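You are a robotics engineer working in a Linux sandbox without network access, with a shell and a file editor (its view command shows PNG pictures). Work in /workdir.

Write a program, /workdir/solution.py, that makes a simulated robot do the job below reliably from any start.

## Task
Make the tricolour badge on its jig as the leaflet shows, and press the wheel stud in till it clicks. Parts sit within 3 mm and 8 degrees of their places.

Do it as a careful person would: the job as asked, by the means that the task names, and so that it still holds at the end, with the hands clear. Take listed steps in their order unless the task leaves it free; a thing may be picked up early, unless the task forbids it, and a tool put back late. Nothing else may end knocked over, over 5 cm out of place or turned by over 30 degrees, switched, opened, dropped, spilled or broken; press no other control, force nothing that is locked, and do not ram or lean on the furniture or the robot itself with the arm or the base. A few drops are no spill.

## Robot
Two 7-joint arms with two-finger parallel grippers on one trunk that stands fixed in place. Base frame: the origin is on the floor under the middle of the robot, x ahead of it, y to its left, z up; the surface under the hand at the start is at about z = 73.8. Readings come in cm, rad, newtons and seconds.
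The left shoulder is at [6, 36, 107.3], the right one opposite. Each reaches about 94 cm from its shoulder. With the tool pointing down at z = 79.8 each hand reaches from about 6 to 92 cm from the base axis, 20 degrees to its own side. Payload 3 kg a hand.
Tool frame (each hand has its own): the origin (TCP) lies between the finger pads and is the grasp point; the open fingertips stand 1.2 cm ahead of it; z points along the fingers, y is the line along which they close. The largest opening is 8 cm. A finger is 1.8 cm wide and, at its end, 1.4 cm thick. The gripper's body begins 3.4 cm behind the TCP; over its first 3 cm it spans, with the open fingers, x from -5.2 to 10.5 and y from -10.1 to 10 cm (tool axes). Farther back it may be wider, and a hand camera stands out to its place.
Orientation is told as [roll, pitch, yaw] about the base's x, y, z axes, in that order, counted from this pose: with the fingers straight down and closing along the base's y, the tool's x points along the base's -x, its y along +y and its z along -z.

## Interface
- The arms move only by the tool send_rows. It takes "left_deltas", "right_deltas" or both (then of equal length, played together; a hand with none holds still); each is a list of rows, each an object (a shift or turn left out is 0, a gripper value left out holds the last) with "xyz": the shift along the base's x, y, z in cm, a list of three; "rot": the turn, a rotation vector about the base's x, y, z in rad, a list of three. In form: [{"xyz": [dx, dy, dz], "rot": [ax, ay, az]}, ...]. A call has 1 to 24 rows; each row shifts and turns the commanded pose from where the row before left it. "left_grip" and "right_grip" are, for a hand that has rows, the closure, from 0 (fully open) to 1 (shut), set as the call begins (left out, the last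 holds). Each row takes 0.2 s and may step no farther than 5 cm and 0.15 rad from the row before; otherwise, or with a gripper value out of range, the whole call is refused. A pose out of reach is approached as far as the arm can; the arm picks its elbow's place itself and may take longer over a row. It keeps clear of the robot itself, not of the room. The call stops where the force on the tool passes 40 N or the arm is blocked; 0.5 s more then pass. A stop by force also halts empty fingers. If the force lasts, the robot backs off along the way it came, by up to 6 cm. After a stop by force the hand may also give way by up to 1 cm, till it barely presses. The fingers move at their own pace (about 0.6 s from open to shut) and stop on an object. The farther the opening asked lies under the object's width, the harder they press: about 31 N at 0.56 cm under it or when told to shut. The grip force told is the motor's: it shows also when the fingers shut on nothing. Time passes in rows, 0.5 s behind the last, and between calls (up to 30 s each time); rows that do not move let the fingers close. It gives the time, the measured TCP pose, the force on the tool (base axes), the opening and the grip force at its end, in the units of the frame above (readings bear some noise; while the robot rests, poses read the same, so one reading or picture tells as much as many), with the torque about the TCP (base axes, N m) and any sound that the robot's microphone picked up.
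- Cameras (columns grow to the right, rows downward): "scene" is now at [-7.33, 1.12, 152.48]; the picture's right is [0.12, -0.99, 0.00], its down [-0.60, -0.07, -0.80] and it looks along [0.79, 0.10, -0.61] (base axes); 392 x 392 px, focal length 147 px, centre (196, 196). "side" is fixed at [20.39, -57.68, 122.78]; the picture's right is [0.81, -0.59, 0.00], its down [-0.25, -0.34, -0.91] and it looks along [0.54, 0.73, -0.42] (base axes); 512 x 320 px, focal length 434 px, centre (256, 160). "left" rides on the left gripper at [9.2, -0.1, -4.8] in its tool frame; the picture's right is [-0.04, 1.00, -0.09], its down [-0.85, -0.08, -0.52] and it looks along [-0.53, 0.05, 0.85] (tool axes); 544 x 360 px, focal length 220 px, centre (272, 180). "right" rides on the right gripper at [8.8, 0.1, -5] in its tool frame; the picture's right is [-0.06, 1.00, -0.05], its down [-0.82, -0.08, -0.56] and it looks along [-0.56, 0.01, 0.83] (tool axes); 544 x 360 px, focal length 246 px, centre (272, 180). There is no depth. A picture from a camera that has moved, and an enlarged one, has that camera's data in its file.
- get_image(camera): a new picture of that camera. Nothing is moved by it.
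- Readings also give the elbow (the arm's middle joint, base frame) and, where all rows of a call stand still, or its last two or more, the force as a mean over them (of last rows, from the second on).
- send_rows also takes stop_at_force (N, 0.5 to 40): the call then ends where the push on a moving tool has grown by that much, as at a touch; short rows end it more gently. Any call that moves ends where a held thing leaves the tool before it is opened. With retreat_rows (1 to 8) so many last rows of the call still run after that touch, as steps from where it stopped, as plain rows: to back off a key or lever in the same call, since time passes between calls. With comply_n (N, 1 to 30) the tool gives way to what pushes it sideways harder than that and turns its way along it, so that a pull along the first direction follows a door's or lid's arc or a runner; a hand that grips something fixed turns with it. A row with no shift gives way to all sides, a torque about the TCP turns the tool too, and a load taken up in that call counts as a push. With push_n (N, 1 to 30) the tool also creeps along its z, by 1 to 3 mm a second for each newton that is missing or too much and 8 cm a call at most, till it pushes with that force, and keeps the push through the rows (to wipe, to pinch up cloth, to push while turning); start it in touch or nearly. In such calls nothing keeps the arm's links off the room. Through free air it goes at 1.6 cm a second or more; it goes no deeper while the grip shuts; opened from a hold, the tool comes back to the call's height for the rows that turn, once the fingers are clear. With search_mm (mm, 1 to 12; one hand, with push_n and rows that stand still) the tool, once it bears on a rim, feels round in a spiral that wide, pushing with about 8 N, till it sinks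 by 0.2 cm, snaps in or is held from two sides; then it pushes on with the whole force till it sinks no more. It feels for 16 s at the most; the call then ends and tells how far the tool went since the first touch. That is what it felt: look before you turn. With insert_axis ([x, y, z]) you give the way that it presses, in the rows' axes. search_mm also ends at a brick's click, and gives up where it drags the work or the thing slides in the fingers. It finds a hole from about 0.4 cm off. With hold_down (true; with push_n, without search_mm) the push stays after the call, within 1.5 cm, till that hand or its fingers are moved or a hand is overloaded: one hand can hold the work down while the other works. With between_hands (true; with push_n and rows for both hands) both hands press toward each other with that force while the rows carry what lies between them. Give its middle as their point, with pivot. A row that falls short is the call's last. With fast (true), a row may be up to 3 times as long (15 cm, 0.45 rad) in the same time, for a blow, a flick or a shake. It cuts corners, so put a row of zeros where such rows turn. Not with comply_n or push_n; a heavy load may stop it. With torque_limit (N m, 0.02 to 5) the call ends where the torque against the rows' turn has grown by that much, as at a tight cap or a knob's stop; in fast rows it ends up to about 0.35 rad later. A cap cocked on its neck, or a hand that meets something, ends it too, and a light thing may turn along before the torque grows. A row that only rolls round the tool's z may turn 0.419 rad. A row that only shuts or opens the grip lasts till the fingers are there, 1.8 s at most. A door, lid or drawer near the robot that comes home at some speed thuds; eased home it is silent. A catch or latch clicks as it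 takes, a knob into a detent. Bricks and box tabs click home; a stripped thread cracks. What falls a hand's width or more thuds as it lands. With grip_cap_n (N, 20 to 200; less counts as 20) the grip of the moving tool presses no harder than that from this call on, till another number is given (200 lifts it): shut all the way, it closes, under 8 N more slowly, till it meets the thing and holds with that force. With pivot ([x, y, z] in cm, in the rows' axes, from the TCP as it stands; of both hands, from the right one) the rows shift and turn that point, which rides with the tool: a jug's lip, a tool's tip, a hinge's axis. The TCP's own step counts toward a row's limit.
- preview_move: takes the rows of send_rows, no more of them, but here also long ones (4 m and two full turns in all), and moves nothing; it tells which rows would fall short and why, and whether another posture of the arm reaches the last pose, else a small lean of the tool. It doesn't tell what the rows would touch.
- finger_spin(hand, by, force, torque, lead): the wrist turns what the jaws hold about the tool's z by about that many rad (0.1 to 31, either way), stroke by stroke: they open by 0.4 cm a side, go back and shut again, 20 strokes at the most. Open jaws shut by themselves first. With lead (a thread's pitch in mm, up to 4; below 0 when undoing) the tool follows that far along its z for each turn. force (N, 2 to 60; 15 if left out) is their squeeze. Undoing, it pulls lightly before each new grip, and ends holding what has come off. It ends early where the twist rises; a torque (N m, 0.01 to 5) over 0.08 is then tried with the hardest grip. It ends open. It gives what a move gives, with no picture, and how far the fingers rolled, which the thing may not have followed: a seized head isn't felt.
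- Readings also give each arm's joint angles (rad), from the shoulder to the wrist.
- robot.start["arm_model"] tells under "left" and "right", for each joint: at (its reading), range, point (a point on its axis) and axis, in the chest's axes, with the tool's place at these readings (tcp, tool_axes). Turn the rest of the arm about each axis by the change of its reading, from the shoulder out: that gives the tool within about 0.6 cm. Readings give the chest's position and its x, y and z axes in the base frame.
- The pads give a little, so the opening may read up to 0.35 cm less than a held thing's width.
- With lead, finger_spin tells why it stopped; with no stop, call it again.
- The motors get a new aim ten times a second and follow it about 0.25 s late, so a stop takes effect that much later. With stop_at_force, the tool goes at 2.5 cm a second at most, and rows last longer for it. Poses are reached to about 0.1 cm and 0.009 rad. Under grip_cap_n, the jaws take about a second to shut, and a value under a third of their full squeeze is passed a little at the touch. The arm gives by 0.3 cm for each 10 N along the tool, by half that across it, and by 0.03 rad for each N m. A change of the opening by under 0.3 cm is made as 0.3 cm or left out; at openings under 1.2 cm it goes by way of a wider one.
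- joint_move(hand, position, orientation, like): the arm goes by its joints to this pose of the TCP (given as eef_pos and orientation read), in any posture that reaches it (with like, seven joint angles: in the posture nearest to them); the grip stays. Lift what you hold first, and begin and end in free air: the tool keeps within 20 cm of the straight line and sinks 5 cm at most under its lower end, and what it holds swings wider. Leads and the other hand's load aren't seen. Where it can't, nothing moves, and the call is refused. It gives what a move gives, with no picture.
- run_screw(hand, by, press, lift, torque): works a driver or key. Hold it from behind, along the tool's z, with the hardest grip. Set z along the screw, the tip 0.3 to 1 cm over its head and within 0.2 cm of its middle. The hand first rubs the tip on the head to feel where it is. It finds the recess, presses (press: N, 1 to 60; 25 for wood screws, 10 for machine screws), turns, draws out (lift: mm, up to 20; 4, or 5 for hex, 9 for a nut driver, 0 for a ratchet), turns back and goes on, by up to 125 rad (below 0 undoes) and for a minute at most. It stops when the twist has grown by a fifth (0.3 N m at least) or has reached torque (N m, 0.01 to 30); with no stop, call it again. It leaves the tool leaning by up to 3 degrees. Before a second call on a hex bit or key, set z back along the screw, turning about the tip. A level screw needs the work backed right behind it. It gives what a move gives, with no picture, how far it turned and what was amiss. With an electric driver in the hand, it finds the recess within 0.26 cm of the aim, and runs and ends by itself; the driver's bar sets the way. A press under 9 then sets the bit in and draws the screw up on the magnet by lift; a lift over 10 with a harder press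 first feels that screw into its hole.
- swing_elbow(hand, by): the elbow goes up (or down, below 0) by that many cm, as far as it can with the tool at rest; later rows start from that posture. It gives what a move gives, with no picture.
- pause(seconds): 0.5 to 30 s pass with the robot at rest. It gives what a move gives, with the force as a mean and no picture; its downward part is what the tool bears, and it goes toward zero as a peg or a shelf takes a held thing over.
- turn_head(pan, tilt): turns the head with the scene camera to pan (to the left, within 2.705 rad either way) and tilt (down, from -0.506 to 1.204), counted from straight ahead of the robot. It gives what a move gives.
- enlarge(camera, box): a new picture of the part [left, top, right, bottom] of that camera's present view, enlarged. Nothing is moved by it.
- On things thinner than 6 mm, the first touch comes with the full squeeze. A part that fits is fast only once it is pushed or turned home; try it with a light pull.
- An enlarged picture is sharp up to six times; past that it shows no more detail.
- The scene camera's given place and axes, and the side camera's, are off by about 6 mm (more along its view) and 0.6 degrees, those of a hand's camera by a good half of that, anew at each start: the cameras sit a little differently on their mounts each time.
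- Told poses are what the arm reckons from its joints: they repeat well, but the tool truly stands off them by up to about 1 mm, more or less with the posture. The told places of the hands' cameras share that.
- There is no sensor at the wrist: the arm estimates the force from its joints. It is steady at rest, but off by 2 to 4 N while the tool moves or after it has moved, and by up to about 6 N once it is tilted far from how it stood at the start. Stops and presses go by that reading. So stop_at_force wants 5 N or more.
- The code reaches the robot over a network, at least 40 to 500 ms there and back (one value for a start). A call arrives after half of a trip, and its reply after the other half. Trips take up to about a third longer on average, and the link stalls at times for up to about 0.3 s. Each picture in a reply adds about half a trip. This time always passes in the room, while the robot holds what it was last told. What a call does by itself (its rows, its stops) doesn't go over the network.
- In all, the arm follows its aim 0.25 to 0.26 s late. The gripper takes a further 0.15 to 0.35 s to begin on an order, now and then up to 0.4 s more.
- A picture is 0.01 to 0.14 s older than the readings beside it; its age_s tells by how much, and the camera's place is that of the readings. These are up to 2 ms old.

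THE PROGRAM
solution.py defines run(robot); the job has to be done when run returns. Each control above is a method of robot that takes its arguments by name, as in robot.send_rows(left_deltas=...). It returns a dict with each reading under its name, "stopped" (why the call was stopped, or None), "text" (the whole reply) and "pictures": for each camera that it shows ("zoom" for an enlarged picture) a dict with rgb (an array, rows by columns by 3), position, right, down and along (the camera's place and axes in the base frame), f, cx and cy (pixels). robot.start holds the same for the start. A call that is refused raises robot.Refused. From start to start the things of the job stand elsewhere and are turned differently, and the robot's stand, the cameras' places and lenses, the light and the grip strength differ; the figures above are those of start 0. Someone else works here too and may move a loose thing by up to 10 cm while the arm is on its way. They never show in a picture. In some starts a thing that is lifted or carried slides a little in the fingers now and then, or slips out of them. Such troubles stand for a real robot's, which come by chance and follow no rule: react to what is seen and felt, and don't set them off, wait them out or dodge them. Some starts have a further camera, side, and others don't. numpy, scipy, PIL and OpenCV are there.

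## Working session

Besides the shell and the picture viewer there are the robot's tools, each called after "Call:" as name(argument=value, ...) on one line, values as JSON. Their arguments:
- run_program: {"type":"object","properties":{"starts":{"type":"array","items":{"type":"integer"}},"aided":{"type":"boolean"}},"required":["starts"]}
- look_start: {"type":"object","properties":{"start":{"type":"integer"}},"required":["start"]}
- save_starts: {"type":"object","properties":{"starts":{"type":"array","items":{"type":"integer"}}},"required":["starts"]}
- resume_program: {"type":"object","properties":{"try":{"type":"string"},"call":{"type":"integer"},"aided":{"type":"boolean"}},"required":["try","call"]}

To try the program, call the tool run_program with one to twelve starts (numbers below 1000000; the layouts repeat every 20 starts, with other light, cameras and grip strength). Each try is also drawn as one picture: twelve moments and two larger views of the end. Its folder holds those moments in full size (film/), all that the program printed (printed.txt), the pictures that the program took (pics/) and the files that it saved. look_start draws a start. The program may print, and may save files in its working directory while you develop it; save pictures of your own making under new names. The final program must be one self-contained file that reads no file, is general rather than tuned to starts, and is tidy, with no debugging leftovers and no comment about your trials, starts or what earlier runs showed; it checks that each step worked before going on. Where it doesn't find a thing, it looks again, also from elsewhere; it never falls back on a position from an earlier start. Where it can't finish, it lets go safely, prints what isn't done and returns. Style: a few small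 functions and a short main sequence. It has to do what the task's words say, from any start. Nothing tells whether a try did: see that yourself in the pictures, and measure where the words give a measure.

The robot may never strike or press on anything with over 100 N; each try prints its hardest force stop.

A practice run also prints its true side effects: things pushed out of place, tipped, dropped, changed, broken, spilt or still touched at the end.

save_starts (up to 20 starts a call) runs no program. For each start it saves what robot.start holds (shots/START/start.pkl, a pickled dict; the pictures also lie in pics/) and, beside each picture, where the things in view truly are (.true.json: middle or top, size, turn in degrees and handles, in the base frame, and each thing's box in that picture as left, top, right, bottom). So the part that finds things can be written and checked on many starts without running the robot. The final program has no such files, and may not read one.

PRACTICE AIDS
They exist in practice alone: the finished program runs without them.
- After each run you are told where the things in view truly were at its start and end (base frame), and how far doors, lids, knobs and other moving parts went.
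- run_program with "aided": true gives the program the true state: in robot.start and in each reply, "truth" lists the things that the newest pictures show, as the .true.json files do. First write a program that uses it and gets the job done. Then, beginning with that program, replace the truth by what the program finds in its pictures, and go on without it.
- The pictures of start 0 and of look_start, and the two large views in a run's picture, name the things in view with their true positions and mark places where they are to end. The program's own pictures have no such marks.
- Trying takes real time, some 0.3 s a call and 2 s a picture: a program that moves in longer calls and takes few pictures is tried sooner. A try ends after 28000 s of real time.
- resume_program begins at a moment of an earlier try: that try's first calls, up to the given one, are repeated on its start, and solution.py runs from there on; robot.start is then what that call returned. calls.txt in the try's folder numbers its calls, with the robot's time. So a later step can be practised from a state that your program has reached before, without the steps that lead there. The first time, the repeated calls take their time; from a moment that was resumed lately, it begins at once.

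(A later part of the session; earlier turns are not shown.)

Call:
run_program(starts=[90,110,130,99,114,80,81,82,83,84])

```text
start 90: the program ran to its end; ended at 1058 s after 485 calls; force stops 0; side effects: none; picture: runs/031_start90/film.png
truly, at the start (base frame, cm): badge back middle [79.0, 28.2, 74.9], turned -103.0 degrees; badge tail middle [62.9, 20.5, 75.4], turned -82.0 degrees; badge tail middle [62.4, 29.5, 75.1], turned -65.0 degrees; badge tail middle [62.6, 25.6, 75.4], turned 110.0 degrees; pleated fan middle [61.8, -6.6, 75.6], turned -94.0 degrees; pleated fan middle [68.6, -7.1, 75.6], turned -94.0 degrees; pleated fan middle [75.3, -7.3, 75.6], turned -47.0 degrees; large rosette middle [58.1, -18.8, 75.0], turned 17.0 degrees; small rosette middle [66.9, -14.5, 75.0], turned 177.0 degrees; wheel stud middle [78.1, -20.8, 75.6], turned 32.0 degrees; rosette board middle [68.4, -11.9, 75.3], turned -94.0 degrees; tail board middle [67.0, 25.6, 74.4], turned -85.0 degrees; badge jig middle [68.1, 8.7, 75.6], turned -88.0 degrees; badge leaflet middle [91.3, -2.4, 86.8], turned -88.0 degrees
truly, at the end (base frame, cm): badge back middle [72.7, 8.8, 77.3], turned -88.0 degrees; badge tail middle [65.7, 11.6, 77.4], turned -102.0 degrees; badge tail middle [65.2, 8.5, 77.4], turned -88.0 degrees; badge tail middle [65.9, 5.5, 77.4], turned -73.0 degrees; pleated fan middle [75.8, 8.9, 78.0], turned -85.0 degrees; pleated fan middle [72.3, 6.7, 78.0], turned 151.0 degrees; pleated fan middle [72.1, 10.8, 78.0], turned 31.0 degrees; large rosette middle [73.4, 8.8, 78.5], turned 15.0 degrees; small rosette middle [73.4, 8.8, 79.2], turned -177.0 degrees; wheel stud middle [73.3, 8.8, 78.9], turned -102.0 degrees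; tail board middle [67.0, 25.7, 74.4], turned -85.0 degrees; white t-shirt middle [75.4, -47.2, 77.4], its own corners (two of the hem, then the upper outer ends) [[75.1, -41.0, 74.0], [75.8, -47.3, 74.0], [66.1, -51.5, 74.0], [82.9, -42.0, 74.0]], the middle of its top edge [75.4, -56.3, 74.2], 19% lying open
The badge is made and its stud has clicked in.

start 110: the program ran to its end; ended at 704 s after 417 calls; force stops 0; side effects: none; picture: runs/031_start110/film.png
truly, at the start (base frame, cm): badge back middle [79.0, 28.3, 75.5], turned -103.0 degrees; badge tail middle [62.9, 20.6, 76.0], turned -82.0 degrees; badge tail middle [62.4, 29.6, 75.7], turned -65.0 degrees; badge tail middle [62.6, 25.6, 76.0], turned 110.0 degrees; pleated fan middle [61.8, -6.6, 76.2], turned -94.0 degrees; pleated fan middle [68.6, -7.0, 76.2], turned -94.0 degrees; pleated fan middle [75.3, -7.2, 76.2], turned -47.0 degrees; large rosette middle [58.2, -18.8, 75.6], turned 17.0 degrees; small rosette middle [66.9, -14.4, 75.6], turned 177.0 degrees; wheel stud middle [78.1, -20.7, 76.1], turned 32.0 degrees; rosette board middle [68.4, -11.8, 75.9], turned -94.0 degrees; tail board middle [67.0, 25.7, 74.9], turned -85.0 degrees; badge leaflet middle [91.3, -2.3, 87.3], turned -88.0 degrees; badge jig middle [68.1, 8.7, 76.2], turned -88.0 degrees
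truly, at the end (base frame, cm): badge back middle [72.7, 8.8, 77.9], turned -87.0 degrees; badge tail middle [65.7, 11.6, 77.9], turned -102.0 degrees; badge tail middle [65.2, 8.6, 77.9], turned -89.0 degrees; badge tail middle [65.9, 5.5, 77.9], turned -74.0 degrees; pleated fan middle [72.2, 6.7, 78.6], turned 151.0 degrees; pleated fan middle [75.8, 8.9, 78.6], turned -87.0 degrees; pleated fan middle [72.1, 10.9, 78.6], turned 31.0 degrees; large rosette middle [73.4, 8.8, 79.0], turned 16.0 degrees; small rosette middle [73.4, 8.8, 79.7], turned 171.0 degrees; wheel stud middle [73.3, 8.9, 79.5], turned -96.0 degrees; tail board middle [67.0, 25.7, 74.9], turned -85.0 degrees; white t-shirt middle [75.4, -47.2, 77.9], its own corners (two of the hem, then the upper outer ends) [[75.1, -41.0, 74.6], [75.8, -47.3, 74.6], [66.1, -51.4, 74.5], [83.0, -42.0, 74.5]], the middle of its top edge [75.4, -56.2, 74.8], 19% lying open
The badge is made and its stud has clicked in.

start 130: the program ran to its end; ended at 690 s after 434 calls; force stops 1, the hardest at 40 N; side effects: none; picture: runs/031_start130/film.png
truly, at the start (base frame, cm): badge back middle [79.0, 28.2, 75.4], turned -103.0 degrees; badge tail middle [62.9, 20.5, 75.9], turned -82.0 degrees; badge tail middle [62.4, 29.5, 75.6], turned -65.0 degrees; badge tail middle [62.6, 25.6, 75.9], turned 110.0 degrees; pleated fan middle [61.8, -6.6, 76.1], turned -94.0 degrees; pleated fan middle [68.6, -7.1, 76.1], turned -94.0 degrees; pleated fan middle [75.3, -7.3, 76.1], turned -47.0 degrees; large rosette middle [58.1, -18.8, 75.5], turned 17.0 degrees; small rosette middle [66.9, -14.5, 75.5], turned 177.0 degrees; wheel stud middle [78.1, -20.8, 76.1], turned 32.0 degrees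; tail board middle [67.0, 25.6, 74.9], turned -85.0 degrees; badge jig middle [68.1, 8.7, 76.1], turned -88.0 degrees; rosette board middle [68.4, -11.9, 75.8], turned -94.0 degrees
truly, at the end (base frame, cm): badge back middle [72.7, 8.9, 77.8], turned -89.0 degrees; badge tail middle [65.7, 11.7, 77.9], turned -102.0 degrees; badge tail middle [65.2, 8.7, 77.9], turned -88.0 degrees; badge tail middle [65.9, 5.6, 77.9], turned -73.0 degrees; pleated fan middle [75.7, 8.9, 78.5], turned -88.0 degrees; pleated fan middle [72.1, 6.8, 78.5], turned 149.0 degrees; pleated fan middle [72.1, 11.0, 78.5], turned 31.0 degrees; large rosette middle [73.3, 8.9, 78.9], turned 13.0 degrees; small rosette middle [73.3, 8.9, 79.6], turned 179.0 degrees; wheel stud middle [73.3, 8.9, 79.4], turned -102.0 degrees; tail board middle [67.0, 26.0, 74.9], turned -87.0 degrees; white t-shirt middle [75.4, -47.2, 77.8], its own corners (two of the hem, then the upper outer ends) [[75.1, -41.0, 74.5], [75.8, -47.3, 74.5], [66.1, -51.5, 74.5], [82.9, -42.0, 74.5]], the middle of its top edge [75.4, -56.3, 74.7], 19% lying open; laundry tray middle [74.8, -47.1, 76.7], turned -88.0 degrees
The badge is made and its stud has clicked in.

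start 99: the program ran to its end; ended at 954 s after 499 calls; force stops 0; side effects: none; picture: runs/031_start99/film.png
truly, at the start (base frame, cm): badge back middle [76.2, 16.6, 75.8], turned -111.0 degrees; badge tail middle [65.1, 10.6, 76.1], turned -99.0 degrees; badge tail middle [64.1, 5.9, 76.1], turned 64.0 degrees; badge tail middle [64.9, 15.4, 76.1], turned -98.0 degrees; pleated fan middle [61.1, -25.2, 76.3], turned -80.0 degrees; pleated fan middle [67.8, -24.0, 76.3], turned -67.0 degrees; pleated fan middle [74.3, -22.6, 76.3], turned -25.0 degrees; large rosette middle [57.7, -32.0, 75.4], turned -151.0 degrees; small rosette middle [67.0, -35.3, 75.7], turned 35.0 degrees; wheel stud middle [77.1, -30.2, 76.2], turned 8.0 degrees; tail board middle [69.1, 10.2, 75.0], turned -97.0 degrees; badge jig middle [70.5, -7.8, 76.3], turned -93.0 degrees; rosette board middle [68.8, -28.7, 76.0], turned -80.0 degrees; flag middle [81.8, 44.7, 76.0], its own corners [[78.5, 37.3, 74.6], [76.0, 47.1, 74.2], [76.9, 53.6, 74.2], [91.1, 40.8, 74.3]], 36% lying open
truly, at the end (base frame, cm): badge back middle [75.1, -8.1, 78.0], turned -94.0 degrees; badge tail middle [68.4, -4.6, 78.0], turned -107.0 degrees; badge tail middle [67.6, -7.7, 78.0], turned -93.0 degrees; badge tail middle [68.0, -10.7, 78.0], turned -79.0 degrees; pleated fan middle [74.4, -10.0, 78.7], turned 147.0 degrees; pleated fan middle [78.1, -8.2, 78.7], turned -94.0 degrees; pleated fan middle [74.7, -5.9, 78.7], turned 28.0 degrees; large rosette middle [75.8, -8.0, 79.1], turned -147.0 degrees; small rosette middle [75.8, -8.1, 79.8], turned 33.0 degrees; wheel stud middle [75.7, -8.1, 79.6], turned -45.0 degrees; rosette board middle [68.8, -28.7, 76.0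], turned -80.0 degrees
The badge is made and its stud has clicked in.

start 114: the program ran to its end; ended at 732 s after 440 calls; force stops 0; side effects: none; picture: runs/031_start114/film.png
truly, at the start (base frame, cm): badge back middle [74.0, 10.6, 75.1], turned 91.0 degrees; badge tail middle [60.8, 12.7, 75.5], turned 71.0 degrees; badge tail middle [62.1, 22.0, 75.5], turned -115.0 degrees; badge tail middle [62.1, 17.0, 75.5], turned -99.0 degrees; pleated fan middle [58.0, -20.4, 75.6], turned -73.0 degrees; pleated fan middle [64.5, -18.3, 75.6], turned -73.0 degrees; pleated fan middle [71.0, -16.3, 75.6], turned -73.0 degrees; large rosette middle [55.4, -27.5, 74.7], turned 68.0 degrees; small rosette middle [69.6, -29.3, 75.1], turned 158.0 degrees; wheel stud middle [53.7, -20.4, 75.6], turned -162.0 degrees; rosette board middle [66.1, -22.9, 75.3], turned -73.0 degrees; tail board middle [65.9, 17.0, 74.4], turned -94.0 degrees; badge jig middle [66.9, -1.0, 75.6], turned -91.0 degrees; white t-shirt middle [71.4, -57.2, 77.4], its own corners (two of the hem, then the upper outer ends) [[71.4, -51.0, 74.0], [71.8, -57.3, 74.0], [61.9, -61.0, 74.0], [79.2, -52.4, 74.0]], the middle of its top edge [71.0, -66.3, 74.2], 19% lying open; laundry tray middle [70.8, -57.1, 76.2], turned -91.0 degrees; badge leaflet middle [92.1, -5.4, 86.8], turned -88.0 degrees
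truly, at the end (base frame, cm): badge back middle [71.4, -1.0, 77.3], turned -91.0 degrees; badge tail middle [64.6, 2.0, 77.4], turned -104.0 degrees; badge tail middle [63.9, -1.0, 77.4], turned -91.0 degrees; badge tail middle [64.5, -4.1, 77.4], turned -76.0 degrees; pleated fan middle [70.8, 1.0, 78.0], turned 31.0 degrees; pleated fan middle [74.4, -1.1, 78.0], turned -91.0 degrees; pleated fan middle [70.8, -3.2, 78.0], turned 149.0 degrees; large rosette middle [72.0, -1.0, 78.5], turned 65.0 degrees; small rosette middle [72.1, -1.0, 79.2], turned 136.0 degrees; wheel stud middle [72.1, -1.1, 78.9], turned 109.0 degrees; rosette board middle [66.1, -22.9, 75.3], turned -73.0 degrees; white t-shirt middle [71.4, -57.2, 77.4], its own corners (two of the hem, then the upper outer ends) [[71.4, -51.0, 74.0], [71.8, -57.3, 74.0], [61.9, -61.0, 74.0], [79.2, -52.4, 74.0]], the middle of its top edge [71.0, -66.3, 74.2], 19% lying open
The badge is made and its stud has clicked in.

start 80: the program ran to its end; ended at 701 s after 363 calls; force stops 0; side effects: none; picture: runs/031_start80/film.png
truly, at the start (base frame, cm): badge back middle [79.6, 25.0, 75.9], turned -149.0 degrees; badge tail middle [66.9, 29.0, 75.8], turned -111.0 degrees; badge tail middle [66.0, 24.6, 75.8], turned -99.0 degrees; badge tail middle [68.0, 34.0, 75.8], turned -100.0 degrees; pleated fan middle [66.0, -5.9, 76.0], turned -81.0 degrees; pleated fan middle [72.7, -4.9, 76.0], turned -81.0 degrees; pleated fan middle [79.4, -3.8, 76.0], turned -81.0 degrees; large rosette middle [65.4, -20.0, 75.4], turned 54.0 degrees; small rosette middle [78.7, -12.2, 75.4], turned -122.0 degrees; wheel stud middle [85.5, -17.9, 75.1], turned -17.0 degrees; tail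 board middle [71.0, 28.7, 74.8], turned -99.0 degrees; badge jig middle [71.7, 9.8, 76.0], turned -90.0 degrees; rosette board middle [73.6, -9.6, 75.7], turned -81.0 degrees
truly, at the end (base frame, cm): badge back middle [76.3, 9.8, 77.7], turned -89.0 degrees; badge tail middle [69.4, 12.9, 77.8], turned -104.0 degrees; badge tail middle [68.7, 9.8, 77.8], turned -89.0 degrees; badge tail middle [69.4, 6.7, 77.8], turned -75.0 degrees; pleated fan middle [75.8, 11.9, 78.4], turned 32.0 degrees; pleated fan middle [79.4, 9.8, 78.4], turned -92.0 degrees; pleated fan middle [75.8, 7.8, 78.4], turned 150.0 degrees; large rosette middle [77.0, 9.9, 78.8], turned 52.0 degrees; small rosette middle [77.0, 9.9, 79.5], turned -116.0 degrees; wheel stud middle [76.9, 9.8, 79.3], turned -154.0 degrees; tail board middle [71.0, 28.7, 74.8], turned -99.0 degrees
The badge is made and its stud has clicked in.

start 81: the program ran to its end; ended at 664 s after 411 calls; force stops 0; side effects: none; picture: runs/031_start81/film.png
truly, at the start (base frame, cm): badge back middle [75.0, 15.2, 76.4], turned -134.0 degrees; badge tail middle [59.7, 17.3, 76.5], turned -98.0 degrees; badge tail middle [61.0, 22.5, 76.5], turned -93.0 degrees; badge tail middle [60.8, 27.1, 76.5], turned 75.0 degrees; pleated fan middle [58.0, -11.2, 76.7], turned -96.0 degrees; pleated fan middle [64.8, -11.8, 76.7], turned -96.0 degrees; pleated fan middle [71.5, -12.5, 76.7], turned -96.0 degrees; large rosette middle [53.5, -23.9, 76.0], turned -59.0 degrees; small rosette middle [65.4, -21.6, 76.5], turned 120.0 degrees; wheel stud middle [70.0, -28.0, 75.3], turned 159.0 degrees; rosette board middle [64.4, -16.6, 76.4], turned -96.0 degrees; tail board middle [65.1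, 21.4, 75.4], turned -97.0 degrees; badge jig middle [64.0, 3.0, 76.7], turned -103.0 degrees; white t-shirt middle [66.6, -54.8, 78.4], its own corners (two of the hem, then the upper outer ends) [[67.0, -48.6, 75.0], [67.0, -54.9, 75.0], [56.9, -58.0, 75.0], [74.7, -50.5, 75.0]], the middle of its top edge [65.6, -63.8, 75.2], 19% lying open; laundry tray middle [66.0, -54.6, 77.3], turned -94.0 degrees; badge leaflet middle [92.9, -0.4, 87.8], turned -94.0 degrees
truly, at the end (base frame, cm): badge back middle [68.4, 1.9, 78.3], turned -103.0 degrees; badge tail middle [62.4, 6.5, 78.4], turned -117.0 degrees; badge tail middle [61.1, 3.6, 78.4], turned -103.0 degrees; badge tail middle [61.0, 0.5, 78.4], turned -89.0 degrees; pleated fan middle [71.3, 1.2, 79.1], turned -105.0 degrees; pleated fan middle [68.4, 4.1, 79.1], turned 15.0 degrees; pleated fan middle [67.3, 0.0, 79.1], turned 134.0 degrees; large rosette middle [69.1, 1.8, 79.5], turned -57.0 degrees; small rosette middle [69.0, 1.8, 80.2], turned 115.0 degrees; wheel stud middle [69.0, 1.8, 79.9], turned 125.0 degrees; white t-shirt middle [66.6, -54.8, 78.4], its own corners (two of the hem, then the upper outer ends) [[67.0, -48.6, 75.0], [67.0, -54.9, 75.0], [56.9, -58.0, 75.0], [74.7, -50.5, 75.0]], the middle of its top edge [65.6, -63.8, 75.2], 19% lying open; laundry tray middle [66.0, -54.6, 77.3], turned -94.0 degrees; tail board middle [65.1, 21.4, 75.4], turned -97.0 degrees; rosette board middle [64.4, -16.6, 76.4], turned -96.0 degrees
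The badge is made and its stud has clicked in.

start 82: the program ran to its end; ended at 815 s after 503 calls; force stops 0; side effects: none; picture: runs/031_start82/film.png
truly, at the start (base frame, cm): badge back middle [83.3, 26.1, 74.3], turned -84.0 degrees; badge tail middle [67.1, 12.0, 75.2], turned 97.0 degrees; badge tail middle [67.0, 21.8, 75.2], turned -92.0 degrees; badge tail middle [67.0, 16.9, 75.2], turned -81.0 degrees; pleated fan middle [66.6, -15.8, 75.4], turned -96.0 degrees; pleated fan middle [73.4, -16.5, 75.4], turned -96.0 degrees; pleated fan middle [80.1, -17.3, 75.4], turned -136.0 degrees; large rosette middle [62.2, -29.3, 74.7], turned -127.0 degrees; small rosette middle [73.9, -26.2, 75.2], turned -96.0 degrees; wheel stud middle [62.2, -18.7, 74.4], turned -147.0 degrees; tail board middle [71.7, 16.9, 74.1], turned -90.0 degrees; rosette board middle [73.0, -21.3, 75.1], turned -96.0 degrees; badge jig middle [70.7, -0.5, 75.4], turned -96.0 degrees
truly, at the end (base frame, cm): badge back middle [75.2, -1.0, 77.0], turned -96.0 degrees; badge tail middle [68.6, 2.8, 77.1], turned -110.0 degrees; badge tail middle [67.7, -0.2, 77.1], turned -96.0 degrees; badge tail middle [68.1, -3.3, 77.1], turned -82.0 degrees; pleated fan middle [74.5, -3.0, 77.8], turned 144.0 degrees; pleated fan middle [74.9, 1.1, 77.8], turned 25.0 degrees; pleated fan middle [78.3, -1.3, 77.8], turned -95.0 degrees; large rosette middle [75.9, -1.0, 78.2], turned -124.0 degrees; small rosette middle [75.8, -1.0, 78.9], turned -94.0 degrees; wheel stud middle [75.9, -1.0, 78.6], turned 70.0 degrees
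The badge is made and its stud has clicked in.

start 83: the program ran to its end; ended at 647 s after 345 calls; force stops 0; side effects: none; picture: runs/031_start83/film.png
truly, at the start (base frame, cm): badge back middle [75.9, 8.9, 75.0], turned 59.0 degrees; badge tail middle [62.9, 13.7, 75.3], turned -99.0 degrees; badge tail middle [63.2, 19.0, 75.3], turned -88.0 degrees; badge tail middle [63.2, 9.2, 75.3], turned -91.0 degrees; pleated fan middle [57.4, -20.5, 75.4], turned -94.0 degrees; pleated fan middle [64.2, -21.0, 75.4], turned -94.0 degrees; pleated fan middle [70.9, -21.5, 75.4], turned -94.0 degrees; large rosette middle [55.1, -33.9, 74.8], turned 35.0 degrees; small rosette middle [69.6, -33.4, 74.8], turned -92.0 degrees; wheel stud middle [75.9, -33.2, 74.1], turned -154.0 degrees; tail board middle [67.6, 14.0, 74.2], turned -91.0 degrees; badge jig middle [66.0, -6.6, 75.4], turned -93.0 degrees; rosette board middle [64.0, -25.8, 75.1], turned -94.0 degrees; white t-shirt middle [68.5, -61.0, 77.2], its own corners (two of the hem, then the upper outer ends) [[68.7, -54.8, 73.8], [68.9, -61.2, 73.8], [58.9, -64.6, 73.8], [76.4, -56.4, 73.8]], the middle of its top edge [67.8, -70.1, 74.0], 19% lying open; laundry tray middle [67.9, -60.9, 76.0], turned -92.0 degrees
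truly, at the end (base frame, cm): badge back middle [70.5, -6.8, 77.1], turned -93.0 degrees; badge tail middle [63.8, -3.4, 77.2], turned -106.0 degrees; badge tail middle [63.1, -6.5, 77.2], turned -92.0 degrees; badge tail middle [63.6, -9.6, 77.2], turned -78.0 degrees; pleated fan middle [70.1, -4.7, 77.8], turned 27.0 degrees; pleated fan middle [73.6, -6.8, 77.8], turned -92.0 degrees; pleated fan middle [69.8, -8.8, 77.8], turned 146.0 degrees; large rosette middle [71.1, -6.8, 78.3], turned 34.0 degrees; small rosette middle [71.2, -6.8, 79.0], turned -94.0 degrees; wheel stud middle [71.2, -6.8, 78.7], turned -122.0 degrees; rosette board middle [64.0, -25.8, 75.1], turned -94.0 degrees; white t-shirt middle [68.5, -61.0, 77.2], its own corners (two of the hem, then the upper outer ends) [[68.7, -54.8, 73.8], [68.9, -61.2, 73.8], [58.9, -64.6, 73.8], [76.4, -56.4, 73.8]], the middle of its top edge [67.8, -70.1, 74.0], 19% lying open
The badge is made and its stud has clicked in.

start 84: the program ran to its end; ended at 577 s after 382 calls; force stops 0; side effects: none; picture: runs/031_start84/film.png
truly, at the start (base frame, cm): badge back middle [75.9, 34.5, 75.1], turned 42.0 degrees; badge tail middle [61.9, 25.2, 75.4], turned -83.0 degrees; badge tail middle [64.3, 35.1, 75.4], turned -105.0 degrees; badge tail middle [63.0, 29.6, 75.4], turned -109.0 degrees; pleated fan middle [62.4, -8.4, 75.6], turned -74.0 degrees; pleated fan middle [68.9, -6.5, 75.6], turned -74.0 degrees; pleated fan middle [75.5, -4.7, 75.6], turned -74.0 degrees; large rosette middle [58.9, -20.2, 74.1], turned 84.0 degrees; small rosette middle [70.1, -17.7, 75.0], turned -23.0 degrees; wheel stud middle [80.3, -19.6, 74.7], turned 162.0 degrees; tail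 board middle [67.3, 29.3, 74.4], turned -100.0 degrees; rosette board middle [70.4, -11.1, 75.3], turned -74.0 degrees; flag middle [73.1, 62.9, 75.3], its own corners [[70.8, 55.1, 73.9], [67.1, 64.6, 73.6], [67.2, 71.1, 73.6], [82.9, 60.1, 73.7]], 36% lying open; badge jig middle [67.3, 8.7, 75.6], turned -83.0 degrees
truly, at the end (base frame, cm): badge back middle [71.8, 9.3, 77.3], turned -83.0 degrees; badge tail middle [64.6, 11.5, 77.4], turned -97.0 degrees; badge tail middle [64.3, 8.3, 77.4], turned -82.0 degrees; badge tail middle [65.3, 5.4, 77.4], turned -68.0 degrees; pleated fan middle [70.9, 11.3, 78.0], turned 39.0 degrees; pleated fan middle [74.8, 9.7, 78.0], turned -82.0 degrees; pleated fan middle [71.4, 7.2, 78.0], turned 158.0 degrees; large rosette middle [72.4, 9.4, 78.5], turned 87.0 degrees; small rosette middle [72.4, 9.4, 79.2], turned -16.0 degrees; wheel stud middle [72.4, 9.4, 78.9], turned 122.0 degrees; tail board middle [67.3, 29.3, 74.4], turned -100.0 degrees; white t-shirt middle [76.7, -46.3, 77.4], its own corners (two of the hem, then the upper outer ends) [[76.3, -40.1, 74.0], [77.1, -46.4, 74.0], [67.6, -50.8, 74.0], [84.2, -41.0, 74.0]], the middle of its top edge [76.9, -55.4, 74.2], 19% lying open
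The badge is made and its stud has clicked in.
```

```bash
cd /workdir && python dev/brief.py 031 'NONE|NOTSEAT|!! [^D]|i\(.*i\(|Error|PRESS F|DRAG|OVERT|limit|none' | cut -c1-220; grep -n -B9 -A12 "passed its limit" runs/031_start130/log.txt | cut -c1-230
```

```text
== 031_start110
PLAN none green tail
PLAN none white tail
[124] white tail left c2.72 #45:0.61 !! it isn't where it was #46:0.58 #47:0.51 #48:0.57
PLAN none orange tail
[164] DRAG orange tail c0 !! no hand can get at it #60:0.51 #61:0.51 #62:0.73
PLAN none wheel stud
[351] wheel stud right c7.88 #150:0.74 !! it isn't where it was #151:0.53 #152:0.55 #153:0.69
== 031_start114
PLAN none back
PLAN none fan #90:0.72 pv
[232] OVERTURN wheel stud right c2.89 !! the arm doesn't get there #91:0.48 #92:0.57 #93:0.47
PLAN none fan #94:0.72
[250] OVERTURN wheel stud right c3.15 #95:0.81 jm #96:0.69
[336] small rosette right c0.31 #127:0.67 [347]the held thing left the tool; the commanded pose i !! the held thing left the tool; the comman #128:0.54 #129:0.55 #130NONE(small rosette 0.22) #131:0.54
== 031_start130
PLAN none green tail
[73] green tail right c8.70 #30:0.7 !! the fingers didn't get it #31:0.59 #32:0.63 #33:0.7
PLAN none green tail #34:0.71
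[133] green tail left c2.90 #37:0.64 [142]the force on the tool passed its limit at 40 N (th #38:0.68
== 031_start80
[40] back left c1.02 #15:0.61 i(-.02,.01,.40|6,-1|j.79) [65]stop i(.11,.01,.60|1,-0|j.77) i(-.08,-.01,.28|0,-0|j.77) #32:0.44 S(.02,-.03|0,-0|j.62) OK
== 031_start81
[39] back left c2.37 #14:0.6 [57]stop #19:0.43 i(.01,-.01,.43|1,-0|j.67) i(.00,-.00,.40|5,-0|j.72) i(-.07,.06,.05|1,0|j.74) #29:0.44 #31:0.39 S(.07,-.03|0,0|j.61) OK pv pv pv pv pv pv pv pv pv pv
PLAN none green tail
PLAN none wheel stud
== 031_start82
[94] white tail left c0.02 #40:0.71 !! it isn't where it was #41:0.55 #42:0.63 #43:0.76
[138] orange tail right c1.16 #55:0.68 !! it isn't where it was #56:0.54 #57:0.64 #58:0.7
[332] wheel stud right c3.47 #146:0.61 !! the fingers met something #147:0.5 #148:0.52 #149:0.65
PLAN none wheel stud
repeats [4]
== 031_start83
== 031_start84
[94] white tail left c0.10 #39:0.72 !! it isn't where it was #40:0.52 #41:0.6 #42:0.67
PLAN none wheel stud
== 031_start90
PLAN none green tail
[67] green tail left c6.20 #27:0.51 [78]the held thing left the tool; the commanded pose i !! the held thing left the tool; the comman #28:0.54 #29:0.54 #30:0.43 #31:0.66
[142] white tail left c0.58 #45:0.58 !! it isn't where it was #46:0.5 #47:0.52 #48:0.6
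PLAN none white tail
[274] fan left c0.86 #94:0.62 [285]the held thing left the tool; the commanded pose i !! the held thing left the tool; the comman #95:0.46 #96:0.59 #97NONE(fan 0.21) #98:0.47
[327] fan left c1.87 #110:0.6 [345]stop i(.01,.03,.49|1,0|j.39) [352]stop i(.04,.02,.50|0,0|j.43) [359]stop #123:0.41 i(-.16,-.04,.12|0,0|j.46) S(.07,-.04|0,-0|j.51) OK S(.16,.02|0,-1|j.46) OK S(.03,-.00|0,2|j.48) OK
[375] large rosette left c0.47 #137:0.63 i(.04,.02,.43|2,0|j.39) i(.19,.04,.01|1,-3|j.41) S(.10,-.00|0,-2|j.49) OK
== 031_start99
[93] white tail right c1.15 #37:0.71 i(.03,.03,.32|6,0|j.44) i(.12,.03,.36|6,-0|j.48) i(-.10,.01,.34|6,-0|j.51) i(.30,-.02,.51|4,-0|j.53) i(.02,.13,.34|6,-0|j.46) i(.05,-.12,.35|6,-0|j.48) i(-.21,-.03,.46|4,-0|j.5) !! it
PLAN none wheel stud
[407] wheel stud right c3.40 #171NONE(wheel stud 0.04) !! it isn't where it was #172:0.54 #173:0.53 #174NONE(wheel stud 0.04) #175:0.67
[427] wheel stud right c1.99 #176:0.71 i(-.32,1.60,2.44|12,-0|j.52h.33) #183:0.39 #185:0.38 #186:0.36 i(-.16,1.33,2.84|5,0|jh.34) #189:0.36 #190:0.41 i(-.11,.66,2.82|4,-0|jh.32) i(.24,.17,1.91|1,-0|j.58h.38) #203:0.43 #2
103-     preview left hand would fall short: row 3, 4, 5, 6, 7 (row 3: joint 7 at its end (1 is at the shoulder); short by 4.8 cm and 0.367 rad; another posture of the arm reaches the last pose)
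104-     preview left hand would fall short: row 3, 4, 5, 6, 7 (row 3: joint 7 at its end (1 is at the shoulder); short by 5.2 cm and 0.401 rad; another posture of the arm reaches the last pose)
105-PLAN none green tail
106-PLAN [133] green tail left cost 2.90 grip [-3.5   0.    1.05] w 2.0 c 2.20 pick [62.67 23.54 75.9   0.    0.   -0.13] place [ 48.74 -14.95  75.3    0.    -0.    -2.09] real 207
107-     [135] t=191.6 left 1 rows {'grip_cap_n': 20, 'left_grip': 0.625} -> [62.72 23.51 80.94] F [-0.2, -0.3, -1.1] gap 3.01  
108-  #037 lay_aside/pick green tail: [0.64] [59.3  24.08 74.82] tilt 0.0 yaw 172.3 d [ 0.1   0.07 -0.03]
109-     [138] t=195.9 left 12 rows {'stop_at_force': 8} -> [62.76 23.67 76.54] F [-0.3, -1.5, -0.7] gap 3.01  
110-     feel error [ 0.01  0.04 -0.06 -0.15  0.13 -0.02]
111-     touch [-1.7, -0.8, 3.6] [0.07 0.03 0.18]
112:     [142] t=201.1 left 1 rows {'grip_cap_n': 20, 'left_grip': 1.0} -> [62.8  23.57 76.07] F [0.5, -1.2, -0.7] gap 1.92 STOP stopped in row 1 (left hand): the force on the tool passed its limit at 40 N (the readings are from a
113-     [145] t=209.5 left 7 rows {'stop_at_force': 8} -> [ 48.7  -15.04  76.16] F [-0.3, 0.0, 1.1] gap 1.9  
114-     feel error [ 0.02 -0.05 -0.01 -0.09  0.05  0.04]
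115-     touch [0.6, -0.4, 0.7] [-0.02  0.03  0.01]
116-     [149] t=214.8 left 1 rows {'grip_cap_n': 20, 'left_grip': 0.6875} -> [ 48.65 -14.97  75.49] F [0.9, 0.7, -0.3] gap 2.51  
117-  #038 lay_aside/find green tail: [0.68] [ 50.38 -11.86  73.91] tilt 0.0 yaw 59.7 d [-0.09  0.04 -0.35]
118-PLAN [155] green tail right cost 0.18 grip [-5.7   0.    1.05] w 2.0 c 0.00 pick [ 47.47 -16.78  75.02  -0.     0.     1.04] place [65.08  5.18 79.42 -0.03  0.1   0.28] real 242
119-     [157] t=227.8 right 1 rows {'grip_cap_n': 20, 'right_grip': 0.625} -> [ 47.5  -16.74  80.03] F [-2.2, 0.5, 0.2] gap 3.0  
120-  #039 move_part/pick green tail: [0.7] [ 50.36 -11.79  73.94] tilt 0.0 yaw 59.7 d [ 0.02  0.07 -0.03]
121-     [160] t=232.0 right 12 rows {'stop_at_force': 8} -> [ 47.56 -16.71  75.82] F [-1.9, -0.6, 0.9] gap 3.0  
122-     feel error [ 0.07  0.01  0.1   0.41 -0.11 -0.21]
123-     touch [-1.2, -0.4, 5.7] [0.03 0.04 0.18]
124-     [164] t=237.9 right 1 rows {'grip_cap_n': 20, 'right_grip': 1.0} -> [ 47.43 -16.66  75.17] F [-2.5, 2.1, 5.9] gap 1.9  
```

```bash
cd /workdir && awk '/PLAN \[93\]/,/it doesn/' runs/031_start99/log.txt | cut -c1-170 | head -34; python dev/brief.py 031_start99 | grep "white tail" | cut -c1-200 | tail -2; echo; grep -n "PLAN\|pick\|: it\|: the\|find .*tail:\|survey .*tail:" runs/031_start82/log.txt | cut -c1-170 | sed -n '1,60p'
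```

```text
PLAN [93] white tail right cost 1.15 grip [-5.49  0.    1.03] w 2.0 c 0.50 pick [64.82  5.43 76.62 -0.09 -0.17  2.7 ] place [66.9  -7.71 79.49  0.01  0.28 -0.06] real 187
     [95] t=162.2 right 1 rows {'grip_cap_n': 20, 'right_grip': 0.625} -> [64.8   5.5  81.54] F [-1.3, 0.8, 2.0] gap 3.0  
  #037 move_part/pick white tail: [0.71] [59.65  8.   75.76] tilt 0.0 yaw 154.5 d [-0.24  0.22  0.28]
     [98] t=166.8 right 12 rows {'stop_at_force': 8} -> [64.63  5.64 77.45] F [-0.2, 0.2, 1.8] gap 3.0  
     feel error [ 0.04 -0.01 -0.04 -0.28 -0.08  0.12]
     touch [-0.3, -1.0, 2.2] [-0.04 -0.02 -0.04]
     [102] t=173.4 right 1 rows {'grip_cap_n': 20, 'right_grip': 1.0} -> [64.56  5.62 76.76] F [-0.3, -1.0, 2.2] gap 1.92  
  #038 insert/check_hold white tail: [0.76] [72.12 -7.98 80.61] tilt 6.2 yaw -3.2 d [-0.1  -0.01  0.19]
  #039 check_hold/check_jig jig: [0.49] [75.7 -8.1 77.6] tilt 0.1 yaw -3.0 d [0.02 0.09 0.01]
     rel [-0.14 -0.05  2.79] [ 0.11  6.13 -0.09] 
  #040 line_up/check_hold white tail: [0.8] [72.24 -7.94 79.05] tilt 6.2 yaw -3.1 d [-0.06  0.06 -0.03]
  #041 check_hold/check_jig jig: [0.43 0.44] [75.69 -8.11 77.61] tilt 0.3 yaw -3.1 d [-0.   -0.01  0.01]
     rel [-0.01 -0.01  1.24] [0.13 6.48 0.14] 
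     [109] t=187.2 right 3 rows {'stop_at_force': 8} -> [67.05 -7.66 80.08] F [-0.2, 0.6, 1.8] gap 1.92  
     feel error [-0.04 -0.03 -0.02  0.37 -0.06  0.19]
     [110] t=188.6 right 3 rows {'stop_at_force': 8} -> [67.08 -7.59 79.85] F [-0.4, -1.6, 1.6] gap 1.92  
     feel error [-0.01  0.04  0.03 -0.12 -0.03 -0.41]
     [111] t=189.9 right 3 rows {'stop_at_force': 8} -> [67.09 -7.6  79.54] F [-0.3, -1.2, 2.1] gap 1.92  
     feel error [ 0.    0.03  0.01 -0.23  0.03  0.13]
     [112] t=191.2 right 3 rows {'stop_at_force': 8} -> [67.11 -7.62 79.5 ] F [-2.0, 0.3, 6.9] gap 1.92  
     feel error [ 0.02  0.01  0.25  0.1  -0.1   0.16]
  #042 insert/check_hold white tail: [0.81] [72.29 -7.93 78.13] tilt 5.5 yaw -3.1 d [ 0.01 -0.03 -0.02]
  #043 check_hold/check_jig jig: [0.44 0.43] [75.7  -8.14 77.6 ] tilt 0.3 yaw -3.1 d [ 0.   -0.03 -0.01]
     rel [0.03 0.03 0.32] [0.33 5.78 0.04] 
  #044 line_up/check_hold white tail: [0.8] [72.37 -7.98 78.99] tilt 6.1 yaw -3.1 d [-0.01  0.01  0.01]
  #045 check_hold/check_jig jig: [0.5] [75.66 -8.13 77.61] tilt 0.3 yaw -3.1 d [-0.04  0.    0.01]
     rel [ 0.15 -0.    1.18] [0.46 6.36 0.11] 
     [117] t=198.6 right 3 rows {'stop_at_force': 8} -> [67.21 -7.63 80.13] F [-1.6, -0.3, 0.8] gap 1.92  
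     feel error [ 0.03  0.02 -0.   -0.39 -0.17  0.1 ]
     [118] t=199.9 right 3 rows {'stop_at_force': 8} -> [67.15 -7.63 79.89] F [-0.2, 0.0, 1.6] gap 1.92  
     feel error [-0.03  0.02  0.04  0.11 -0.09  0.08]
     [119] t=201.2 right 3 rows {'stop_at_force': 8} -> [67.16 -7.63 79.57] F [-0.3, 1.0, 2.3] gap 1.92  
     feel error [-0.02  0.02  0.01  0.11 -0.09  0.08]
     [120] t=202.6 right 3 rows {'stop_at_force': 8} -> [67.2  -7.61 79.54] F [-3.1, 1.4, 7.9] gap 1.92  
[93] white tail right c1.15 #37:0.71 i(.03,.03,.32|6,0|j.44) i(.12,.03,.36|6,-0|j.48) i(-.10,.01,.34|6,-0|j.51) i(.30,-.02,.51|4,-0|j.53) i(.02,.13,.34|6,-0|j.46) i(.05,-.12,.35|6,-0|j.48) i(-.21,-.03
[181] white tail right c0.38 #71:0.66 i(-.07,-.07,.10|6,-0|j.46) S(.10,.11|2,0|j.51) OK jm

9:  #003 run/survey white tail: [0.16 0.19] NONE [ 83.6  -47.83  76.22] tilt 16.4 yaw 118.8 d [-2.9  10.88  1.35]
10:  #004 run/survey white tail: [0.19 0.21] NONE [ 87.02 -51.66  72.71] tilt 2.5 yaw 2.8 d [ 9.48 -1.91 -2.16]
11:  #005 run/survey orange tail: [0.08 0.17] NONE [82.08 -4.37 73.37] tilt 1.8 yaw -7.1 d [10.54  1.88 -1.51]
12:  #006 run/survey orange tail: [0.12 0.22] NONE [ 75.77 -16.    72.26] tilt 0.4 yaw -177.9 d [-0.9   5.08 -2.62]
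21:  #015 run/survey green tail: [0.08 0.71] [71.57 17.53 74.9 ] tilt 0.0 yaw 9.0 d [9.62 2.   0.03]
22:  #016 run/survey white tail: [0.71] [71.81 21.65 74.5 ] tilt 0.0 yaw -1.7 d [ 0.35 -0.1  -0.38]
23:  #017 run/survey orange tail: [0.08 0.59] [63.02 10.69 72.85] tilt 7.7 yaw -170.3 d [-8.53 -2.53 -2.02]
28:PLAN [42] back left cost 0.82 grip [-0.21  0.    1.23] w 5.36 c 0.60 pick [83.49 26.21 75.16 -0.06 -0.17  0.12] place [75.5  -1.01 78.09 -0.02 -0.17 -0.1 ] real 108
30:  #018 move_part/pick back: [0.58] [83.88 26.06 73.95] tilt 4.6 yaw 6.6 d [ 0.19 -0.08  0.03]
63:PLAN [68] green tail left cost 0.00 grip [-5.7   0.    1.05] w 2.0 c 0.00 pick [65.94 16.65 75.95 -0.    0.    0.16] place [67.14 -3.51 78.68 -0.02  0.11  0.15] real 1
65:  #029 move_part/pick green tail: [0.77] [71.62 17.48 74.99] tilt 0.0 yaw 8.9 d [ 0.05 -0.05  0.09]
98:PLAN [94] white tail left cost 0.02 grip [-5.7   0.    1.05] w 2.0 c 0.00 pick [66.44 21.86 75.04 -0.    0.   -0.03] place [66.82 -0.22 78.69  0.01  0.11 -0.1 ] real 1
100:  #040 move_part/pick white tail: [0.71] [71.65 21.58 74.97] tilt 0.0 yaw -1.5 d [-0.49 -0.12  0.98]
101:white tail: it isn't where it was
106:  #043 look_afresh/find white tail: [0.76] [72.01 21.64 74.3 ] tilt 0.0 yaw -1.5 d [ 0.38  0.05 -0.67]
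107:PLAN [111] white tail left cost 1.62 grip [-5.7   0.    1.05] w 2.0 c 0.00 pick [66.35 21.79 75.29 -0.   -0.   -0.03] place [67.01  0.   78.71  0.01  0.1  -0.1 ] real
109:  #044 move_part/pick white tail: [0.71] [71.64 21.57 74.95] tilt 0.0 yaw -1.5 d [-0.41 -0.06  0.71]
142:PLAN [138] orange tail right cost 1.16 grip [-5.7   0.    1.05] w 2.0 c 0.00 pick [67.96 11.93 75.57 -0.04 -0.13  0.17] place [67.79  2.98 78.64  0.04  0.11  2.8 ] re
144:  #055 move_part/pick orange tail: [0.68] [62.49 11.44 74.94] tilt 0.9 yaw -172.3 d [-0.02  0.51  1.09]
145:orange tail: it isn't where it was
150:  #058 look_afresh/find orange tail: [0.7] [62.58 11.26 74.24] tilt 1.7 yaw -172.3 d [ 0.08 -0.19 -0.7 ]
151:PLAN [155] orange tail right cost 1.93 grip [-5.7   0.    1.05] w 2.0 c 0.00 pick [68.2  12.04 75.44 -0.01 -0.03  3.28] place [68.02  3.2  78.71  0.03  0.1  -0.34] re
153:  #059 move_part/pick orange tail: [0.77] [62.43 11.41 75.16] tilt 0.0 yaw -172.3 d [-0.15  0.15  0.92]
206:PLAN [191] fan right cost 1.04 grip [2.46 0.   1.32] w 2.96 c 0.24 pick [ 66.94 -15.67  76.3    0.    -0.     1.47] place [74.53 -2.93 78.92  0.   -0.   -0.62] real 3
208:  #078 move_part/pick fan: [0.61] [ 64.31 -15.42  75.08] tilt 0.0 yaw -5.9 d [-0.19 -0.    0.1 ]
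241:PLAN [217] fan right cost 1.66 grip [ 2.46 -0.21  1.3 ] w 2.96 c 0.74 pick [ 80.25 -17.32  76.42   0.12  -0.13   0.77] place [78.36 -1.32 78.91  0.18 -0.02  1.48] rea
243:  #089 move_part/pick fan: [0.62] [ 78.5  -15.48  75.13] tilt 0.0 yaw -46.1 d [-0.2  -0.08  0.01]
276:PLAN [243] fan right cost 1.69 grip [2.46 0.21 1.3 ] w 2.96 c 0.74 pick [ 73.75 -16.17  76.33  -0.17   0.02   1.47] place [74.64  1.28 78.93  0.08 -0.16  3.58] real 4
278:  #100 move_part/pick fan: [0.64] [ 71.03 -16.13  75.12] tilt 0.0 yaw -5.7 d [-0.26 -0.01  0.09]
331:PLAN [278] large rosette right cost 0.81 grip [-0.1  -0.18  1.33] w 5.5 c 0.80 pick [ 62.32 -29.36  76.12   0.15  -0.08   1.08] place [75.86 -1.12 79.64  0.16 -0.08  
333:  #119 move_part/pick large rosette: [0.66] [ 62.22 -29.23  74.79] tilt 0.0 yaw 2.4 d [-0.2  -0.05 -0.01]
366:PLAN [304] small rosette right cost 0.80 grip [-0.1  -0.18  1.33] w 3.7 c 0.80 pick [ 73.82 -26.21  76.81   0.14  -0.1    0.94] place [75.84 -1.11 80.32  0.15 -0.1   
368:  #130 move_part/pick small rosette: [0.62] [ 73.88 -26.16  75.29] tilt 0.0 yaw -5.6 d [-0.06 -0.12 -0.19]
410:PLAN [332] wheel stud right cost 3.47 grip [-0.61  0.    1.13] w 2.4 c 2.95 pick [ 60.35 -18.33  75.18  -0.11  -0.87   3.01] place [75.98 -1.56 81.05  0.7   0.06  1.6
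412:  #146 move_part/pick wheel stud: [0.61] [ 61.21 -18.37  74.51] tilt 89.9 yaw 85.7 d [-0.25  0.11 -0.06]
416:wheel stud: the fingers met something
422:PLAN [355] wheel stud right cost 4.58 grip [-0.61  0.    1.13] w 2.4 c 2.95 pick [ 60.28 -18.32  75.22  -0.11  -0.87   3.01] place [75.72 -1.44 81.    0.63 -0.3   1.1
424:  #150 move_part/pick wheel stud: [0.67] [ 61.22 -18.38  74.5 ] tilt 89.9 yaw -103.0 d [-0.17  0.08 -0.12]
428:wheel stud: the fingers met something
434:PLAN [379] wheel stud right cost 5.69 grip [-0.61  0.    1.13] w 2.4 c 2.95 pick [ 60.3  -18.32  75.25  -0.11  -0.87   3.01] place [75.49 -1.25 81.    0.4  -0.58  0.6
436:  #154 move_part/pick wheel stud: [0.65] [ 61.22 -18.36  74.48] tilt 89.9v yaw 79.6 d [-0.2   0.1  -0.17]
440:wheel stud: the fingers met something
446:PLAN [404] wheel stud right cost 7.07 grip [-0.61  0.    1.13] w 2.4 c 2.95 pick [ 60.32 -18.31  75.23  -0.11  -0.87   3.01] place [76.02 -1.5  81.    0.7   0.05  1.6
448:  #158 move_part/pick wheel stud: [0.64] [ 61.24 -18.38  74.51] tilt 89.9 yaw 84.5 d [-0.2   0.08 -0.11]
452:wheel stud: the fingers met something
458:PLAN none wheel stud
459:PLAN [428] wheel stud right cost 4.48 grip [-0.56  0.    0.61] w 2.4 c 4.10 pick [ 60.84 -18.35  75.15  -0.05  -0.35  -0.13] place [50.84 -1.5  75.14  0.35  0.    1.5
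461:  #162 lay_aside/pick wheel stud: [0.63] [ 61.32 -18.45  74.54] tilt 89.8v yaw -90.8 d [-0.12 -0.02 -0.05]
472:PLAN [451] wheel stud left cost 3.26 grip [-0.61  0.    1.13] w 2.4 c 2.95 pick [51.13 -1.9  75.28  0.86 -0.01 -1.58] place [75.72 -0.35 81.   -0.63 -0.29 -1.14] real
474:  #164 move_part/pick wheel stud: [0.73] [51.01 -0.88 74.48] tilt 89.9v yaw 1.1 d [-0.13 -0.11 -0.18]
475:PLAN [455] wheel stud left cost 4.90 grip [-0.73  0.    1.01] w 2.4 c 3.45 pick [51.01 -1.89 75.21  0.7   0.   -1.57] place [76.04 -0.18 80.88 -0.87  0.08 -1.67] real
477:  #165 move_part/pick wheel stud: [0.7] [51.  -0.9 74.4] tilt 89.7v yaw 14.3 d [-0.   -0.02 -0.08]
```

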